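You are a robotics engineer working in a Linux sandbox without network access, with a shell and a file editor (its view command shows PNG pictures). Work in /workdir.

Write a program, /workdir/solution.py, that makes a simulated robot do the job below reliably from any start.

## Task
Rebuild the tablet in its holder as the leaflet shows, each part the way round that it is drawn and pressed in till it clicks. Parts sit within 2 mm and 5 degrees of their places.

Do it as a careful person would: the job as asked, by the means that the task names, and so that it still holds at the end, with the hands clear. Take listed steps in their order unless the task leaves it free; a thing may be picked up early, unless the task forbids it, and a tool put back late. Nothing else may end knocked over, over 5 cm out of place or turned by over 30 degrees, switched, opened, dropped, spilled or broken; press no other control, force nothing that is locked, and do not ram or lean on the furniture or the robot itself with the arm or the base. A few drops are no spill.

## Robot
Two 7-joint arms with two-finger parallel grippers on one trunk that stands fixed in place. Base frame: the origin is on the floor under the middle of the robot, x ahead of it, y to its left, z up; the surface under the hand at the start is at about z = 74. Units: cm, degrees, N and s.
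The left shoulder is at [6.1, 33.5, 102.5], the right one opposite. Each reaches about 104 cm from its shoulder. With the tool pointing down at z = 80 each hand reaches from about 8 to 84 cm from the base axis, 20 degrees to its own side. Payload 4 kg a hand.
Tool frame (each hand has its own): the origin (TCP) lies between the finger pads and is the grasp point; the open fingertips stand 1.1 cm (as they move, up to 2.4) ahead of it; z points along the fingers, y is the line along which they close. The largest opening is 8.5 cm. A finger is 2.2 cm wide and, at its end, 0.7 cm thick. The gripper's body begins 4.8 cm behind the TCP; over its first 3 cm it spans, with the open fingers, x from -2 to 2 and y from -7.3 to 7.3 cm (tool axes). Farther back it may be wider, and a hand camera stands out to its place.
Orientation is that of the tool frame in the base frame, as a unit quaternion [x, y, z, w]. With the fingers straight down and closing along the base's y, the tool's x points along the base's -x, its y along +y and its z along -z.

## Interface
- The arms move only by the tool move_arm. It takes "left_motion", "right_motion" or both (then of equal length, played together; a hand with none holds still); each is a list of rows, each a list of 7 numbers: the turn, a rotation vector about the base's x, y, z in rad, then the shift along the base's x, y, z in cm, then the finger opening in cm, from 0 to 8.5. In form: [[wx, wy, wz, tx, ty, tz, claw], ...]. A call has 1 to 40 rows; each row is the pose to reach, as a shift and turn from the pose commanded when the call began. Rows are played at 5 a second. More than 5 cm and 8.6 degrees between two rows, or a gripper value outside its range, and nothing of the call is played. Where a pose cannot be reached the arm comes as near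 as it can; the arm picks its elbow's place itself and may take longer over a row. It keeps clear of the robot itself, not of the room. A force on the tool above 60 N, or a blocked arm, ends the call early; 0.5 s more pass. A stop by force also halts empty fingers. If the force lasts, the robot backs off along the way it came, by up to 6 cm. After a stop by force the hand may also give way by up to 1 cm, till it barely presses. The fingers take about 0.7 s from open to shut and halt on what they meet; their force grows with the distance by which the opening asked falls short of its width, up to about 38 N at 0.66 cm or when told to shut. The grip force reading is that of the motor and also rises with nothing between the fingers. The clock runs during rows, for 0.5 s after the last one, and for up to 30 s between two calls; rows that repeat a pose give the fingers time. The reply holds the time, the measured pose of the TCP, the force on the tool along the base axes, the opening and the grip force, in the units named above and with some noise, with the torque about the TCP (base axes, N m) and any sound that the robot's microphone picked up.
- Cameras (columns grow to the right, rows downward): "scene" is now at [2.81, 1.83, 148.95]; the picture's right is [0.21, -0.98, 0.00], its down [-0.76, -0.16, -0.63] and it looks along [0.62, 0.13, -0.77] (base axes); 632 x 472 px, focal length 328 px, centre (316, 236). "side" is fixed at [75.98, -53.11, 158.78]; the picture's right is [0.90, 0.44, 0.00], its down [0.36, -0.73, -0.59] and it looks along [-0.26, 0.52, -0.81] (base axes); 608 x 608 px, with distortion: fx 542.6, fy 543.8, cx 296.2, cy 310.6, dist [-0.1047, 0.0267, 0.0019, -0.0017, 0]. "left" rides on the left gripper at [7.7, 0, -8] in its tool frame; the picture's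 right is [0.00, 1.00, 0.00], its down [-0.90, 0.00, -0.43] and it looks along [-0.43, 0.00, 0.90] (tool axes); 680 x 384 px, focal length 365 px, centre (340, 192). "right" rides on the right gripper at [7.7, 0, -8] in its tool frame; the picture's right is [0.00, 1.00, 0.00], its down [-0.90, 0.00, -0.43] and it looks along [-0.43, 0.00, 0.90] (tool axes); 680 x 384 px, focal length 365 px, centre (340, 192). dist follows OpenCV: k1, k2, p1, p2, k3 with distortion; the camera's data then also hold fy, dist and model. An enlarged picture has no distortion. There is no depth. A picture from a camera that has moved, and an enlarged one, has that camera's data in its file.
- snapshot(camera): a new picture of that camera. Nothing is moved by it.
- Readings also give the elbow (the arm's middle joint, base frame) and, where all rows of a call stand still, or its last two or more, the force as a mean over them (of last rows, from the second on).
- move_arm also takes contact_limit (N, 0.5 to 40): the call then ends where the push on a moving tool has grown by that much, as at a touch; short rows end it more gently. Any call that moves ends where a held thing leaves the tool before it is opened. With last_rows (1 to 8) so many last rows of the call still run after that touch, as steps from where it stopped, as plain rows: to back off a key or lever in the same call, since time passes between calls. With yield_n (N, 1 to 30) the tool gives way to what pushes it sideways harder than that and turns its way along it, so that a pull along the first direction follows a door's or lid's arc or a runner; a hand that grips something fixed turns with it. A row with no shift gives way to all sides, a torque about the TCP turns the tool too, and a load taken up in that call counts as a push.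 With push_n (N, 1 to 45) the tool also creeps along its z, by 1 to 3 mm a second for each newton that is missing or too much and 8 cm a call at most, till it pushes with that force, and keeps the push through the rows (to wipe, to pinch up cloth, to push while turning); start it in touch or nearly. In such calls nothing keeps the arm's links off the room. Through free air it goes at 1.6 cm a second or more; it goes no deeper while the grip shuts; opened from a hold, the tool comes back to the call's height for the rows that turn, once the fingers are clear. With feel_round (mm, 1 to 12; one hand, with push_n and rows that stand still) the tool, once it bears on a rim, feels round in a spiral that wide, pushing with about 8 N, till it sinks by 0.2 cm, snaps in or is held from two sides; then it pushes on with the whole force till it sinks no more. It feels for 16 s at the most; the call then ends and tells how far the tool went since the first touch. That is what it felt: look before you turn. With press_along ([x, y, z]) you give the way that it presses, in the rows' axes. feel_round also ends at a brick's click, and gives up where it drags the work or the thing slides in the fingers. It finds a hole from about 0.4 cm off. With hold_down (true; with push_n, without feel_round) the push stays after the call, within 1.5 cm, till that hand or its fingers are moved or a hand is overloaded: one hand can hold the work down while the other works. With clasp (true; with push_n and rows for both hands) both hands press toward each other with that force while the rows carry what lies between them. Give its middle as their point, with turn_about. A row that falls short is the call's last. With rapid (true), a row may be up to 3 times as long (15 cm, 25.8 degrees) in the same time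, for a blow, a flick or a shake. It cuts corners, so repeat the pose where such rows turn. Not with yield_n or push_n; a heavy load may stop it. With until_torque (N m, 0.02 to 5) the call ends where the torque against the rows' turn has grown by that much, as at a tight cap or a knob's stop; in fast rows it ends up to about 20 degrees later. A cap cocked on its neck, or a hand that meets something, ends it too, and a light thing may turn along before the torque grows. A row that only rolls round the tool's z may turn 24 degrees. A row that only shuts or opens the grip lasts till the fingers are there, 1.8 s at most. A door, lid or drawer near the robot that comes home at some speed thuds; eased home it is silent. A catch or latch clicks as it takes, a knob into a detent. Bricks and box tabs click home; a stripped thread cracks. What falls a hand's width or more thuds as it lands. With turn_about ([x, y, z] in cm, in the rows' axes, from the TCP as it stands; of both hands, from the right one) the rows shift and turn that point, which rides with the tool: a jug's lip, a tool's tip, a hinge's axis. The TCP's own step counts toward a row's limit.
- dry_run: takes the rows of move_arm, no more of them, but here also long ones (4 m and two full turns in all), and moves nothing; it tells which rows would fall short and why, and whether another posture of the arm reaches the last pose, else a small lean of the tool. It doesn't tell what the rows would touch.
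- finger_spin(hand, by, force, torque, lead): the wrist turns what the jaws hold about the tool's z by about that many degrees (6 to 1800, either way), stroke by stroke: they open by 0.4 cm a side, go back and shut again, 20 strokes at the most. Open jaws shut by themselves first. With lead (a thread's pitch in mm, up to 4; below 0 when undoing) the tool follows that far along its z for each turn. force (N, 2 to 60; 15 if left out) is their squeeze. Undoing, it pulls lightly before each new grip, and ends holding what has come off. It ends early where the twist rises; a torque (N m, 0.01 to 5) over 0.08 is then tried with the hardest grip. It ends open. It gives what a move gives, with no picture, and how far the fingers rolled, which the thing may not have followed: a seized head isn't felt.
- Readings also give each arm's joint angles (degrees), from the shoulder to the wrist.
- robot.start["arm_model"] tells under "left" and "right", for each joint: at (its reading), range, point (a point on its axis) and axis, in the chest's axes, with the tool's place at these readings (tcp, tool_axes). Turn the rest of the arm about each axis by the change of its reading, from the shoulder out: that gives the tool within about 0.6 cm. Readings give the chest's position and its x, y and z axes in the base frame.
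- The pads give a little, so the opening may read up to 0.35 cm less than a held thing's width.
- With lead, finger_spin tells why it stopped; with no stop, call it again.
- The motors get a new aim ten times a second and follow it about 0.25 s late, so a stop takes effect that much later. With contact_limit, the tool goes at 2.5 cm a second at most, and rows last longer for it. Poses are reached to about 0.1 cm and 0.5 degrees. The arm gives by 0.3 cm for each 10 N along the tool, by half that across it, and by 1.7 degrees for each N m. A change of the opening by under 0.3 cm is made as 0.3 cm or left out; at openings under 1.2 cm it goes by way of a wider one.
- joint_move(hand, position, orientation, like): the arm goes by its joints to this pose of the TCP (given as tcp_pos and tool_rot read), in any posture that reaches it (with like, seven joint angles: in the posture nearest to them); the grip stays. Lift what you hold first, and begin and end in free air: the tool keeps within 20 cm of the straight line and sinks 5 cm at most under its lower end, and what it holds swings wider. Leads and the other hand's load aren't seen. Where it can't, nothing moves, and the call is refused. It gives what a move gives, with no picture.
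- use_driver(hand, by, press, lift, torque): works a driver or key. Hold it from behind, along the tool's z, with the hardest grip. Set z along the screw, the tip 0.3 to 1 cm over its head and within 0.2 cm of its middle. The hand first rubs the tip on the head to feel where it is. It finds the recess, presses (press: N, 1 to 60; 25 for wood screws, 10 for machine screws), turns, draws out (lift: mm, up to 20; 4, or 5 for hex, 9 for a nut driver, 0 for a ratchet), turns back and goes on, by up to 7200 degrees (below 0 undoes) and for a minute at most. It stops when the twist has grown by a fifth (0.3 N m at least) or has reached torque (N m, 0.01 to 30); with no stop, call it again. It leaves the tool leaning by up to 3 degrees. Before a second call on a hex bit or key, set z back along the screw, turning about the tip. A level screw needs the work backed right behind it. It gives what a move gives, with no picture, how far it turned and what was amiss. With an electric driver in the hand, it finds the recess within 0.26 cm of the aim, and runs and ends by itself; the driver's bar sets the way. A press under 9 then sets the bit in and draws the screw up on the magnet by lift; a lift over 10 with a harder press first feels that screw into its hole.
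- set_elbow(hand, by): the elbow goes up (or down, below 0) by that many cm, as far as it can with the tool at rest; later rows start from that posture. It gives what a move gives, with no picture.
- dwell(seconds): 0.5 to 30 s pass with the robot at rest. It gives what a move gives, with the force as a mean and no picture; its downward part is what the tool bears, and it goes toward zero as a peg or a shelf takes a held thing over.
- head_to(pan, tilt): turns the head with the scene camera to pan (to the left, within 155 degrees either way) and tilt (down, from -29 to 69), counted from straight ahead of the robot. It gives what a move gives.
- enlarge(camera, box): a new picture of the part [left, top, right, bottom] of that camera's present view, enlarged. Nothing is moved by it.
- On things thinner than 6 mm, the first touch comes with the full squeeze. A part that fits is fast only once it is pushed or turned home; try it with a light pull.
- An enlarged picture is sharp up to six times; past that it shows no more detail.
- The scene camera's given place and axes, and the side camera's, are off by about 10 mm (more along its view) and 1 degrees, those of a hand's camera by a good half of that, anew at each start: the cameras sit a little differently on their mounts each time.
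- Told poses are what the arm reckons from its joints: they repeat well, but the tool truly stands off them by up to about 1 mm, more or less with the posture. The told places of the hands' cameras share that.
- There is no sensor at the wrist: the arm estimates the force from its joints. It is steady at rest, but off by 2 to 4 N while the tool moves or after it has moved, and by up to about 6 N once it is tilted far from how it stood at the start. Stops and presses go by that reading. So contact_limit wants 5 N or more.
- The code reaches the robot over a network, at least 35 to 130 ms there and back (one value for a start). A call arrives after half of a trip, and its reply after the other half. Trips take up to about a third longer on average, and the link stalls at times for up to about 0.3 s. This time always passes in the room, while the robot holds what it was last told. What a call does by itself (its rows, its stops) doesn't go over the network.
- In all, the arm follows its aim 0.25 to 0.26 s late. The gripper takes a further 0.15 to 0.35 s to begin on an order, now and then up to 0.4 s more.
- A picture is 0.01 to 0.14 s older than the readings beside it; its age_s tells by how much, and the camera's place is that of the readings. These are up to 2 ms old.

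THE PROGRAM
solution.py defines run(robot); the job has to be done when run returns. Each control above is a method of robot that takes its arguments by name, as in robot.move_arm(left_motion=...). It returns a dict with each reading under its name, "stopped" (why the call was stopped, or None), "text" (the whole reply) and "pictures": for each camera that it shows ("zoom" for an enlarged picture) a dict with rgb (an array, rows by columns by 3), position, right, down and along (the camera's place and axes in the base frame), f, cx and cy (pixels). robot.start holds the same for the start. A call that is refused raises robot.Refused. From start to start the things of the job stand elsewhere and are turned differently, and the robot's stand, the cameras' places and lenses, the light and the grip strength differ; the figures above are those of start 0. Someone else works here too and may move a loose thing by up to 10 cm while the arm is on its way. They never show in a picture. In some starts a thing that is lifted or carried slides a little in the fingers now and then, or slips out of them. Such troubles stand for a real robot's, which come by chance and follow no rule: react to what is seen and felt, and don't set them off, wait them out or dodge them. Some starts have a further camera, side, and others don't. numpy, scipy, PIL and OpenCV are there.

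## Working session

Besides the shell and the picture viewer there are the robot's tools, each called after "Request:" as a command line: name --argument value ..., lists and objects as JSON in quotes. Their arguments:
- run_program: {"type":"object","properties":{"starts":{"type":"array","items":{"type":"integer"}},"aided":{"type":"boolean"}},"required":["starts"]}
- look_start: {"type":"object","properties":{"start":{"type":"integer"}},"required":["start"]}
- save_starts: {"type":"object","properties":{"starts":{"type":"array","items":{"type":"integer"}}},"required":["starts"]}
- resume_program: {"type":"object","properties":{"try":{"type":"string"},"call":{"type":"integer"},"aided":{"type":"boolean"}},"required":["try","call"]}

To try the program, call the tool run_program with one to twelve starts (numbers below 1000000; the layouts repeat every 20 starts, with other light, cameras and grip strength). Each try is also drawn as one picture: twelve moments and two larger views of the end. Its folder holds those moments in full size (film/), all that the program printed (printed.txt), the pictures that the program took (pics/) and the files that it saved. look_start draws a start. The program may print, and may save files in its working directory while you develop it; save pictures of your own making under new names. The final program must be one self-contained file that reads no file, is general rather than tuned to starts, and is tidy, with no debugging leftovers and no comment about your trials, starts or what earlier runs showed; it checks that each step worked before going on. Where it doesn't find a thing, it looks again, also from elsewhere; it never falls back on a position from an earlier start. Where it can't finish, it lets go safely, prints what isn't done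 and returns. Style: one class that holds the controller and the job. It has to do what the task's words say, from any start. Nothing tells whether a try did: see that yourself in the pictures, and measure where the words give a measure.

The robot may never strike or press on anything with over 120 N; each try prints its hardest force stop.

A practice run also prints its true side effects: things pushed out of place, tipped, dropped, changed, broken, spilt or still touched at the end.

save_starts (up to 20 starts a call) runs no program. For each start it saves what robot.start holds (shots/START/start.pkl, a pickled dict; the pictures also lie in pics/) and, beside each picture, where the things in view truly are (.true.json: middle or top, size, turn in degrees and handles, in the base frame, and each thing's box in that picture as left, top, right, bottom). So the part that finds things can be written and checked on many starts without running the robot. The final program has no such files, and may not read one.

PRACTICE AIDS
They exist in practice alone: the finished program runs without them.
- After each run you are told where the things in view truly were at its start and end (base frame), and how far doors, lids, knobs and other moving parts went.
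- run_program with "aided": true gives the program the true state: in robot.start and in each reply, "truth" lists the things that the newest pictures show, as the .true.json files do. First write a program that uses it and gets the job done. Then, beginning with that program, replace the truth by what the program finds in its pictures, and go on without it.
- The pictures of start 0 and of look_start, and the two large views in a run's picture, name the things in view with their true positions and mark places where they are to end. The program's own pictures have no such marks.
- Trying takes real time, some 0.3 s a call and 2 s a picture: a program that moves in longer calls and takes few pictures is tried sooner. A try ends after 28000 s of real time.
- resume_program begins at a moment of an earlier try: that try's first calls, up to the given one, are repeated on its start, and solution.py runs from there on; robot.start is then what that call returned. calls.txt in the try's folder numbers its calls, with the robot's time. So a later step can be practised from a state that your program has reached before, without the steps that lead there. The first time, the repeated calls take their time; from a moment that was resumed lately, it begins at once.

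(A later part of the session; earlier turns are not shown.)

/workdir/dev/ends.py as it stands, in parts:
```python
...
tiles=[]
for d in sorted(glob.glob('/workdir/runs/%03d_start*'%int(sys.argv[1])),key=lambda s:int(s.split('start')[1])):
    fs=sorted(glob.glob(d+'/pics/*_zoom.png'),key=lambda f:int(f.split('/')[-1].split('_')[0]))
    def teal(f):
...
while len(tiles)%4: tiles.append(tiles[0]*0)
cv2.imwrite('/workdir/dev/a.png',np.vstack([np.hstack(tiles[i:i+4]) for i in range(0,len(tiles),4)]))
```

```bash
cd /workdir && sed -n 520,1000p solution.py
```

```text
MARKS = [box(u, v, 0.53, 0.28, 0, GOLD) for _, u, v in POCKETS]
SCREWS = [disc(u, v, 0.15, 0.02, (230, 230, 230))
          for u, v in ((-6.6, 1), (-9.3, 0.4), (-6.6, -5.2), (0, -5.6), (6.6, -5.2), (6.4, 3), (9.4, 3.3))]
TABLET = part("tablet", [
    box(0, 0, 21.2, 13.4, 0, ORANGE), box(0, 0, 20.4, 12.6, 0.37, DARK, 0.9), FLOOR, *TRACES,
    *[box(u, v, *(2 * p.half + rim), 0, colour) for p, u, v in POCKETS for rim, colour in ((0.3, DARK), (0, GREY))],
    *MARKS])
TABLET.edges = edges_of([FLOOR, *TRACES, *MARKS, *SCREWS])[len(edges_of([FLOOR])):]
TABLET.edges = TABLET.edges[(abs(abs(TABLET.edges[:, 0]) - 6.4) > 0.1) | (abs(TABLET.edges[:, 4]) < 0.99)]

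# The leaflet's steps: a part, what it goes into, and its place there.
STEPS = [(thing, TABLET, shift(u, v)) for thing, u, v in POCKETS]
STEPS[1:1] = [(WIDE_SHIELD, BOARD, shift(-2.6, 0, 0.12)), (SMALL_SHIELD, BOARD, shift(1.4, 0, 0.12))]
STEPS += [(COVER, TABLET, shift(z=0.87)), (PLATE, COVER, shift(0, -2.2)), (WINDOW, COVER, shift(-8, 4.4))]
KINDS = list({thing.name: thing for thing, _, _ in STEPS}.values())

STAND, PEDESTAL, MAT, TABLE = 1.3, -0.45, -1.37, -1.95  # where loose parts lie, from the tablet's floor
DETENT = 0.1                                # a part lies this high in its place until it is pressed in


# ---------------------------------------------------------------- the robot

DOWN = turn(y=180)
SIDEWAYS = turn(x=-90) @ turn(z=180)  # the fingers point along v and close upright
SHOULDER, WRIST = np.array([6.1, 33.5, 102.5]), 31.0
EASY_REACH, FULL_REACH = 72.0, 73.35   # from the shoulder to the wrist
HOME_JOINTS = [-30, 20, -25, 105, 12, 58, 70]
CORNER = 1.08                          # from a fingertip's middle to its corners
HOVER, CARRY = 4.5, 1.6                # heights for looking and for carrying
CAMERA_OVER, CAMERA_UNDER = 62, -52    # the steepest leans that keep a hand off the table
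CLASP = 5.0                            # the opening of hands that carry the cover between them
ATTEMPTS = 24


def tip(width):
    """How far the fingertips stand ahead of the TCP at an opening."""
    return 2.4 - 5.715 + np.sqrt(5.715 ** 2 - ((width - 1.4) / 2) ** 2)


def tips_at(lean, width, offset):
    """A leaning tool pose with the fingertips' lowest corner at the origin's height, `offset` beside it."""
    side = 1 if lean >= 0 else -1
    return shift(side * offset) @ turn(y=lean) @ DOWN @ shift(side * CORNER, 0, -tip(width))


def lowest(tool, width):
    """The height of the fingertips' lowest point."""
    corners = [(x * CORNER, y * (width / 2 + 0.3), tip(width)) for x in (-1, 1) for y in (-1, 1)]
    return carry_points(tool, corners)[:, 2].min()


def grip_on(thing, axis, flip, lean, low, roll=0):
    """The tool's pose, in a part's frame, for gripping it across an axis, and the part's width there."""
    width, slope = 2 * thing.half["uv".index(axis)], np.tan(np.radians(max(abs(lean), 1)))
    pose = turn(z=flip + 90 * (axis == "u")) @ shift(z=low - width / 2 * np.sin(np.radians(abs(roll)))) @ turn(x=roll)
    return pose @ tips_at(lean, width, min(CORNER, 0.15 * (1 / slope - slope))), width


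def row_for(aim, pose, claw):
    """The row of move_arm that leads from the pose last commanded to another one."""
    return [*Rotation.from_matrix((pose @ inverse(aim))[:3, :3]).as_rotvec().tolist(),
            *(pose[:3, 3] - aim[:3, 3]).tolist(), float(np.clip(claw, 0, 8.5))]


def cost_of(*plans):
    return sum(np.inf if plan is None else plan.cost for plan in plans)


class Setback(Exception):
    """A step went wrong; it may be tried again."""


class Impasse(Setback):
    """A step went wrong, and trying on would do harm."""


class Rebuild:
    """The controller of both arms, and the job."""

    def __init__(self, robot):
        self.robot, self.reply = robot, robot.dwell(seconds=0.5)
        self.hands = [self.new_hand("left", 1), self.new_hand("right", -1)]
        self.poses = {}        # the tablet, and the parts that are in it
        self.loose = {thing.name: [] for thing in KINDS}  # where the other parts were seen lying
        self.holder = None     # the tablet's pose at the start
        self.done = []         # the steps that are finished
        self.clicks = 0        # parts heard to click in, less those heard to pop out
        self.work = self.new_work()

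    @staticmethod
    def new_work():
        """What is known about the step in hand."""
        return Record(last_seen=None,      # where its part was lost sight of
                      before=None,         # the table as it looked before that part was touched
                      astray=np.zeros(3),  # where the part lay when it was last found again
                      tries=0,             # how often it has been found there
                      stuck=False,         # whether drawing it into its place has failed
                      popped=False,        # whether any part has popped out
                      doubted=False)       # whether it has clicked but was then not seen in its place

    def new_hand(self, name, side):
        hand = Record(name=name, side=side, shoulder=SHOULDER * [1, side, 1], claw=8.5, eye=np.eye(4),
                      floor=76.0, parked=False, held=None)
        hand.aim, hand.plain = self.tool(hand), self.robot.snapshot(camera=name)["pictures"][name]
        hand.mount = inverse(hand.aim) @ self.told_camera(hand.plain)
        return hand

    # ------------------------------------------------------------ moving

    def tool(self, hand):
        pose = shift(*self.reply[hand.name + "_tcp_pos"])
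        pose[:3, :3] = Rotation.from_quat(self.reply[hand.name + "_tool_rot"]).as_matrix()
        return pose

    def width(self, hand):
        return self.reply[hand.name + "_grip_width"]

    def force(self, hand):
        return np.array(self.reply[hand.name + "_force"])

    def holds(self, hand):
        return self.reply[hand.name + "_grip_force"] > 4 and self.width(hand) > hand.claw + 0.1

    @staticmethod
    def posture(hand, pose):
        """A tool pose as position, swing from straight down and spin, and the spin as the wrist has it."""
        axis = np.cross([0, 0, -1], pose[:3, 2])
        swing = axis * np.degrees(np.arccos(np.clip(-pose[2, 2], -1, 1))) / max(norm(axis), 1e-9)
        arm = pose[:3, 3] - WRIST * pose[:3, 2] - hand.shoulder
        bearing = np.degrees(np.arctan2(arm[1], arm[0]))
        wrist = (hand.side * (yaw_of(turn(*-swing) @ pose @ DOWN) - bearing) + 25) % 360 - 25
        return np.r_[pose[:3, 3], swing, bearing + hand.side * wrist], wrist

    @staticmethod
    def stretch(hand, pose):
        return norm(pose[:3, 3] - WRIST * pose[:3, 2] - hand.shoulder)

    def reaches(self, hand, pose, reach=EASY_REACH):
        return self.stretch(hand, pose) <= reach and 5 <= self.posture(hand, pose)[1] <= 305

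    def listen(self, reply):
        for line in reply["text"].splitlines():
            if line.startswith("heard"):
                self.clicks += line.count("snap") - line.count("pop")
                self.work.popped |= "pop" in line
        return reply

    def play(self, hand, rows, other_rows=None, **options):
        """Plays (pose, opening) rows, also the other hand's if given. The pose last commanded is kept in hand.aim."""
        tracks = [(each, rows if each is hand else other_rows) for each in self.hands if each is hand or other_rows]
        for first in range(0, len(rows), 40):
            motions = {each.name + "_motion": [row_for(each.aim, *row) for row in track[first:first + 40]]
                       for each, track in tracks}
            self.reply = self.listen(self.robot.move_arm(**motions, **options))
            failed = self.reply["stopped"] or "short" in self.reply["text"]
            for each, track in tracks:
                (each.aim, each.claw), each.parked = track[first:first + 40][-1], False
                miss = to_vector(inverse(each.aim) @ self.tool(each))
                failed = failed or (norm(miss[:3]) > 1 or norm(miss[3:]) > 3) and norm(self.force(each)) < 4
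            if failed:
                for each, _ in tracks:
                    each.aim = self.tool(each)
                raise Setback(f"the {hand.name} arm stopped: {self.reply['stopped'] or 'out of reach'}")

    def path(self, hand, start, *targets, pace=4.0, claw=None):
        """Rows that lead straight from a pose through the targets."""
        rows, here = [], self.posture(hand, start)[0]
        for target in targets:
            way = self.posture(hand, target)[0] - here
            count = int(max(norm(way[:3]) / pace, np.hypot(norm(way[3:6]), way[6]) / 7.5)) + 1
            for k in range(1, count + 1):
                at = here + way * k / count
                rows.append((from_vector(at[:6]) @ turn(z=at[6]) @ DOWN, hand.claw if claw is None else claw))
            here = here + way
        return rows

    def move(self, hand, *targets, pace=4.0, claw=None, rest=1, **options):
        rows = self.path(hand, hand.aim, *targets, pace=pace, claw=claw)
        self.play(hand, rows + rows[-1:] * rest, **options)

    def feel(self, hand, target, limit=7):
        """Moves gently to a pose or till the hand meets something. Gives whether it got there."""
        with suppress(Setback):
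            self.move(hand, target, pace=0.35, contact_limit=limit)
            return True
        return False

    def travel(self, hand, target, claw=None):
        """Takes an empty hand to a pose: up first, across, then down."""
        for other in self.hands:
            if other is not hand and other.held is None:
                self.park(other)
        if np.allclose(hand.aim, target, atol=0.003) and claw in (None, hand.claw):
            return
        safe = hand.floor + HOVER + 2
        up, down = ([shift(z=safe - pose[2, 3]) @ pose] if pose[2, 3] < safe - 1 else [] for pose in (hand.aim, target))
        rows = self.path(hand, hand.aim, *up) + self.path(hand, *(up or [hand.aim]), *down, target, claw=claw)
        self.play(hand, rows + rows[-1:])

    def lift(self, hand):
        """Raises an empty hand from what it touches, gently at first; a stop on the way does not end that."""
        start = shift(z=max(0, self.tool(hand)[2, 3] - hand.aim[2, 3])) @ hand.aim
        for _ in range(3):
            with suppress(Setback):
                rows = self.path(hand, hand.aim, shift(z=0.8) @ start, pace=0.4)
                rows += self.path(hand, shift(z=0.8) @ start, shift(z=HOVER) @ start)
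                return self.play(hand, rows + rows[-1:])

    def park(self, hand):
        """Takes a hand up and aside, into a posture with room for its wrist either way."""
        if hand.parked:
            return
        home = shift(40, 44 * hand.side, 102) @ turn(z=90 * hand.side) @ DOWN
        if hand.aim[2, 3] < 96:
            aside = shift(48, 28 * hand.side, 100) @ shift(*-hand.aim[:3, 3]) @ hand.aim
            with suppress(Setback):
                self.move(hand, shift(z=3) @ hand.aim, home if hand.aim[2, 2] < -0.8 else aside)
        self.reply = self.listen(self.robot.joint_move(
            hand=hand.name, position=home[:3, 3].tolist(), like=HOME_JOINTS,
            orientation=Rotation.from_matrix(home[:3, :3]).as_quat().tolist()))
        hand.aim, hand.parked = home, True

    def leaned(self, hand, pose, pivot, least=0):
        """The pose, tipped about a point towards the shoulder just so far that the arm reaches it."""
        away = np.r_[pivot[:2] - hand.shoulder[:2], 0]
        axis = np.cross(away, [0, 0, 1]) / norm(away)
        for angle in range(least, 62, 2):
            tipped = shift(*pivot) @ turn(*axis * angle) @ shift(*-pivot) @ pose
            if self.reaches(hand, tipped):
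                return tipped
        raise Setback("a place is out of reach")

    def nearer_hand(self, place):
        return min(self.hands, key=lambda hand: norm(place - hand.shoulder))

    # ------------------------------------------------------------ looking

    @staticmethod
    def told_camera(picture):
        pose = shift(*picture["position"])
        axes = np.array([picture["right"], picture["down"], picture["along"]]).T
        pose[:3, :3] = Rotation.from_matrix(axes).as_matrix()
        return pose

    def look(self, hand, thing=None, pose=None, margin=0.6):
        """A picture from a hand's camera, enlarged on a thing if one is given, with the fingers masked."""
        if thing is None:
            picture = self.listen(self.robot.snapshot(camera=hand.name))["pictures"][hand.name]
        else:
            plain = hand.plain
            size = np.array(plain["rgb"].shape[1::-1], float)
            whole = Record(pose=self.tool(hand) @ hand.mount @ hand.eye, f=plain["f"], centre=size / 2)
            pixels = np.clip(project(whole, carry_points(pose, corners_of(thing, margin))), 0, size)
            half = size / 2 * np.clip(max(np.ptp(pixels, axis=0) / size), 1 / 6, 1)
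            middle = np.clip((pixels.min(0) + pixels.max(0)) / 2, half, size - half)
            frame = np.r_[middle - half, middle + half].tolist()
            picture = self.listen(self.robot.enlarge(camera=hand.name, box=frame))["pictures"]["zoom"]
        tool = self.told_camera(picture) @ inverse(hand.mount)
        tool[:3, 3] = self.reply[hand.name + "_tcp_pos"]
        view = Record(rgb=np.asarray(picture["rgb"], np.float32), tool=tool, pose=tool @ hand.mount @ hand.eye,
                      f=picture["f"], centre=np.array([picture["cx"], picture["cy"]]))
        view.clear = np.pad(np.ones(np.subtract(view.rgb.shape[:2], 8), np.float32), 4)
        gap = max(self.width(hand), 0) / 2
        for side in (-1, 1):
            hide(view, tool, [(x * wide, side * y, tip(2 * gap) + 0.1 - back) for x in (-1, 1)
                              for back, wide, thick in ((0, 1.2, 0.9), (3.7, 1.3, 1.7), (7.0, 1.5, 3.0))
                              for y in (gap - 0.05, gap + thick)])
        return view

    def above(self, hand, place, distance, spin=180, lean=0):
        """A tool pose with the camera over a place."""
        camera = hand.mount @ hand.eye
        pose = (shift(*place) @ turn(z=hand.side * spin) @ DOWN
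                @ shift(*-camera[:3, 3] + distance * np.array([0.25, 0, -0.97])))
        return self.leaned(hand, pose, place, lean)

    def beside(self, hand, over):
        """A second stand for a camera, a little way from a tool pose."""
        ways = [np.r_[(over[:3, :3] @ way)[:2], 0] for way in ((-6, 0, 0), (1, -6, 0), (1, 6, 0))]
        return min((shift(*way) @ over for way in ways if norm(way) > 4),
                   key=lambda stand: abs(self.stretch(hand, stand) - 50))

    def view_from_above(self, hand, place, distance, spin=180, lean=0):
        """Brings a hand's camera over a place, and takes a picture."""
        self.travel(hand, self.above(hand, place, distance, spin, lean), claw=8.5)
        return self.look(hand)

    # ------------------------------------------------------------ the tablet and the cameras

    def find_tablet(self):
        for place in np.array([(60, 6, 76), (60, 24, 76), (60, -16, 76), (46, 4, 76)], float):
            view = self.view_from_above(self.nearer_hand(place), place, 36)
            score, pose = search([view], TABLET.shapes, place, 22)[0]
            if score > 0.4:
                self.poses[TABLET.name] = pose
                return
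        raise Setback("the tablet is not to be seen")

    def calibrate(self, hand):
        """Finds how a hand's camera really sits, from views of the empty tablet and a touch of its floor."""
        sightings, tablet = [], self.poses[TABLET.name]
        for spin, lean in ((180, 0), (250, 0), (180, 24), (100, 0), (30, 0)):
            view = self.view_from_above(hand, tablet[:3, 3], 22, spin, lean)
            guess = search([view], TABLET.shapes, tablet[:3, 3], 4)[0][1]
            pose, match = best_of(fit([view], TABLET.edges, at_height(view, guess, height), 0.5, [1, 1, 1, 1, 1, 2])
                                  for height in guess[2, 3] + np.arange(-2, 2.1, 0.5))
            if match > 0.5:
                sightings.append((view.tool @ hand.mount, inverse(view.pose) @ pose))
                tablet = self.solve_eye(hand, sightings, tablet)
        if len(sightings) < 3:
            raise Setback("the tablet's marks are not to be seen")
        touch = self.pressing_pose(hand, tablet @ shift(-3.1 * hand.side, -2.5), 0.5)
        self.travel(hand, shift(z=1) @ touch, claw=0.5)
        self.move(hand, shift(z=-0.6) @ touch, pace=0.25)
        felt = tablet[2, 3] + self.tool(hand)[2, 3] - touch[2, 3]
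        if felt - tablet[2, 3] < -0.45:
            felt = None
        self.move(hand, shift(z=HOVER) @ touch)
        self.poses[TABLET.name] = self.holder = self.solve_eye(hand, sightings, tablet, felt)
        hand.floor = self.holder[2, 3]

    @staticmethod
    def solve_eye(hand, sightings, tablet, floor=None):
        def misfit(values):
            eye, pose = from_vector(values[:6]), shift(*values[6:9]) @ turn(z=values[9])
            errors = [to_vector(inverse(pose) @ told @ eye @ seen) / [0.04, 0.04, 0.05, 0.2, 0.2, 0.07]
                      for told, seen in sightings]
            return np.r_[np.ravel(errors), values[:6], 0 if floor is None else (values[8] - floor) / 0.01]

        values = least_squares(misfit, np.r_[to_vector(hand.eye), tablet[:3, 3], yaw_of(tablet)], loss="soft_l1").x
        hand.eye = from_vector(values[:6])
        return shift(*values[6:9]) @ turn(z=values[9])

    def refresh(self, hand, base, thing=None, pose=None):
        """Notes where a base is, as this hand sees it in its present posture, past a part at a pose."""
        edges, known = base.edges, self.poses[base.name]
        if base is BOARD:  # the shields hide too much of it
            inside = inverse(self.poses[TABLET.name]) @ known
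            self.poses[base.name] = self.refresh(hand, TABLET, thing, pose) @ inside
            return self.poses[base.name]
        for other, into, seat in self.done:
            if into is base:
                edges = edges[outside(other.shapes[0], edges[:, :2] - seat[:2, 3]) > 0.1]
        view = self.look(hand, base, known)
        if thing is not None:
            hide(view, pose, corners_of(thing, 0.15))
        known = levelled(known, hand.floor + (STEPS[-3][2][2, 3] if base is COVER else 0))
        seen, match = best_of(fit([view], edges, known, reach, [0.3, 0.3, 0.04, 0, 0, 0.3]) for reach in (0.25, 0.8))
        if match > 0.5:
            self.poses[base.name] = seen
        return self.poses[base.name]

    # ------------------------------------------------------------ finding parts

    def missing(self, thing):
        needed = sum(step[0] is thing for step in STEPS[len(self.done):])
        return needed - len(self.loose[thing.name])

    def as_drawn(self, thing, pose):
        """Of the poses in which a part looks the same, the first from the way it is drawn."""
        turned, slack = yaw_of(pose) - yaw_of(self.poses[TABLET.name]), min(thing.span, 90) / 2
        return pose @ turn(z=(turned + slack) % thing.span - slack - turned)

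    def in_tablet(self, place, margin=0.0):
        return covers(TABLET, self.poses[TABLET.name], place, margin)

    def loose_near(self, place, margin):
        """The loose parts that are known to lie within a margin of a place, with their poses."""
        return [(thing, pose) for thing in KINDS for pose in self.loose[thing.name]
                if covers(thing, pose, place, margin)]

    def occupied(self, place):
        return self.in_tablet(place, 0.5) or bool(self.loose_near(place, 0.1))

    def shows_other(self, view, place):
        """Whether another loose part, perhaps shifted a little, is what a picture shows at a place."""
        for other, known in self.loose_near(place, 2):
            guess = search([view], other.shapes, known[:3, 3], 2, other.span)[0][1]
            pose, match = fit([view], other.edges, guess, 0.4, [1, 1, 0, 0, 0, 5])
            if match > 0.75 and covers(other, pose, place, 0.1):
                return True
        return False

    def survey(self, place, things):
        """Looks round a place for things, and notes where they lie."""
        hand = self.nearer_hand(np.r_[place[:2], 76])
        place = np.r_[place[:2], hand.floor + (STAND if things == [COVER] else PEDESTAL)]
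        wide = self.view_from_above(hand, place, 36 if things[0].half.max() > 3 else 32)
        for thing in things:
            for score, guess in search([wide], thing.shapes, place, 18, thing.span)[:4]:
                if score < 0.15 or not self.missing(thing):
                    break
                if self.occupied(guess[:3, 3]):
                    continue
                view = self.look(hand, thing, guess, 1.0)
                fits = [fit([view], thing.edges, at_height(view, guess, height), 0.8, [1, 1, 0.1, 0, 0, 8])
                        for height in (place[2], hand.floor + (MAT + TABLE) / 2 - thing.foot)]
                pose, match = max(fits, key=lambda entry: entry[1] + 0.12 * (entry is fits[0]))
                if match > thing.likeness:
                    self.loose[thing.name].append(self.as_drawn(thing, pose))

    def survey_table(self):
        tablet = self.poses[TABLET.name]
        things = [thing for thing in KINDS if thing is not COVER]
        for place, large in (((27, -1, 0), False), ((-27, 2, 0), True)):
            self.survey(carry_points(tablet, place), [t for t in things if (t.half.max() > 3) == large])
        turns = [yaw_of(pose) for thing in (SPEAKER, CHARGER, SOCKET) for pose in self.loose[thing.name]]
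        if turns:  # the motor shows no way round, so it is taken to lie as its neighbours do
            self.loose[MOTOR.name] = [shift(*pose[:3, 3]) @ turn(z=np.median(turns)) for pose in self.loose[MOTOR.name]]

    def find(self, thing):
        """Where a part of this kind lies face up; looks for it if that is not known."""
        side = -1 if thing.half.max() > 3 else 1
        places = [(28, 20), (34, 10), (28, 30)] if thing is COVER else []
        places += [(side * u, v) for u, v in ((27, -1), (34, 7), (34, -10), (18, -12), (18, 4), (0, -4), (0, -18),
                                              (46, -4), (-22, -4))]
        for u, v in places:
            if self.loose[thing.name]:
                break
            self.survey(carry_points(self.poses[TABLET.name], (u, v, 0)), [thing])
        if not self.loose[thing.name]:
            raise Setback("it is not to be seen")
        self.work.last_seen = self.loose[thing.name][-1][:3, 3]
        return self.loose[thing.name].pop()

    def overview(self, start, end):
        """Takes a picture of the way from one place to another, to tell later what has changed there."""
        hand = self.nearer_hand(start)
        middle = np.r_[(start + end)[:2] / 2 - (3, 0), hand.floor]
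        middle[0] = max(middle[0], start[0] - 6.5, end[0] - 6.5)  # the picture ends 12 cm beyond this place
        self.park(hand)  # coming from there, the arm casts the same shadow each time
        self.work.before = Record(hand=hand, middle=middle, start=start, view=self.view_from_above(hand, middle, 42))

    def trace(self, thing):
        """Finds a part that has gone astray by what has changed on the table. Gives how it lies, and its pose."""
        work, before = self.work, self.work.before
        self.park(before.hand)
        view = self.view_from_above(before.hand, before.middle, 42)
        patches = changes(before.view, view, before.middle[2] - 0.5)
        for patch in patches:
            patch.share = patch.area / np.prod(2 * thing.half)
            patch.vacated = norm((patch.place - before.start)[:2]) < 1
            patch.place = at_height(view, shift(*patch.place), self.ground(patch.place))[:3, 3]
            patch.doubt = (norm(patch.place - work.last_seen) + 20 * (patch.vacated or patch.share > 5)
                           + 40 * max(0, 0.5 - patch.share))
        patches = sorted((patch for patch in patches if patch.share > 0.04), key=lambda patch: patch.doubt)
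        spots = [(patch.doubt, patch.place, max(0.9, patch.radius - thing.half.max())) for patch in patches[:3]]
        spots.append((20, np.r_[work.last_seen[:2], self.ground(work.last_seen)], 3.0))
        for _, place, radius in sorted(spots, key=lambda spot: spot[0]):
            found = self.recognise(thing, place, radius + 0.4 * norm(thing.half), view)
            if found is not None:
                work.last_seen = found[1][:3, 3]
                return found
        self.survey(work.last_seen, [thing])
        for patch in patches[:1]:
            if self.missing(thing) and patch.share > 0.15 and not patch.vacated and self.count_try(patch.place) < 5:
                self.drag(shift(*patch.place), np.full(2, thing.half.min()), work.tries)
                raise Setback("it lies so that it cannot be made out")
        return thing, self.find(thing)

    def ground(self, place):
        """About the height at which a part would lie at a place."""
        return (0.2 if self.in_tablet(place) else TABLE + 0.4) + self.holder[2, 3]

    def recognise(self, thing, place, radius, overview):
        """Looks round a place for a part that may lie any way up. Gives how it lies and its pose, or None."""
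        hand, views, found = self.nearer_hand(place), [], [(1.15, None)]
        over = self.above(hand, place, 26, lean=12)
        for stand in (over, self.beside(hand, over)):
            self.travel(hand, stand, claw=8.5)
            views.append(self.look(hand, thing, shift(*place), radius + 0.5 * norm(thing.half)))
        if thing is COVER:
            pose, match = locate_cover(views, place, radius)
            return (thing, pose) if match > 0.7 else None
        heights = hand.floor + np.arange(TABLE - 0.15, 2 if self.in_tablet(place, 2) else 0, 0.4)
        for lie, score, guess in candidates(views[0], thing, place, radius):
            pose, match = locate(views, lie, guess, heights)
            face = carry_points(pose, floor_grid(lie.half, 8) + [0, 0, lie.height])
            middle, new = face.mean((0, 1)), sample(overview.changed, project(overview, face)).mean() > 0.3
            by_stand = norm((middle - self.work.before.start)[:2])
            marks = markings(views, thing, pose) if lie is thing else 0
```

```bash
cd /workdir && cat > dev/tops.py <<'E'
# usage: tops.py RUN -> for each start: the open tablet, rectified, from the last picture that holds its whole top row
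import sys,glob,cv2,json,re,numpy as np
tiles=[]
for d in sorted(glob.glob('/workdir/runs/%03d_start*'%int(sys.argv[1])),key=lambda s:int(s.split('start')[1])):
    fs=sorted(glob.glob(d+'/pics/*_zoom.png'),key=lambda f:int(f.split('/')[-1].split('_')[0]))
    def teal(f):
        im=cv2.imread(f)[::8,::8].astype(float); b,g,r=im[...,0],im[...,1],im[...,2]
        return np.mean((g>r*1.25)&(g>b*1.0))
    first=[i for i in range(len(fs)-45,len(fs)) if teal(fs[i])>0.2][0]
    def board(f):
        im=cv2.imread(f)[::4,::4].astype(float); b,g,r=im[...,0],im[...,1],im[...,2]
        m=(g>r*1.35)&(g>b*1.15)
        ys=np.nonzero(m)[0]
        return m.mean() if len(ys) and np.percentile(ys,2)>6 else 0
    f=max(fs[first-14:first-1],key=board)
    im=cv2.resize(cv2.imread(f),(612,346),interpolation=cv2.INTER_AREA)
    cv2.putText(im,d.split('/')[-1]+' '+f.split('/')[-1][:3],(3,14),0,0.5,(0,255,255),1); tiles.append(im)
while len(tiles)%3: tiles.append(tiles[0]*0)
cv2.imwrite('/workdir/dev/a.png',np.vstack([np.hstack(tiles[i:i+3]) for i in range(0,len(tiles),3)]))
E
python3 dev/tops.py 53
```

```text
(no output)
```

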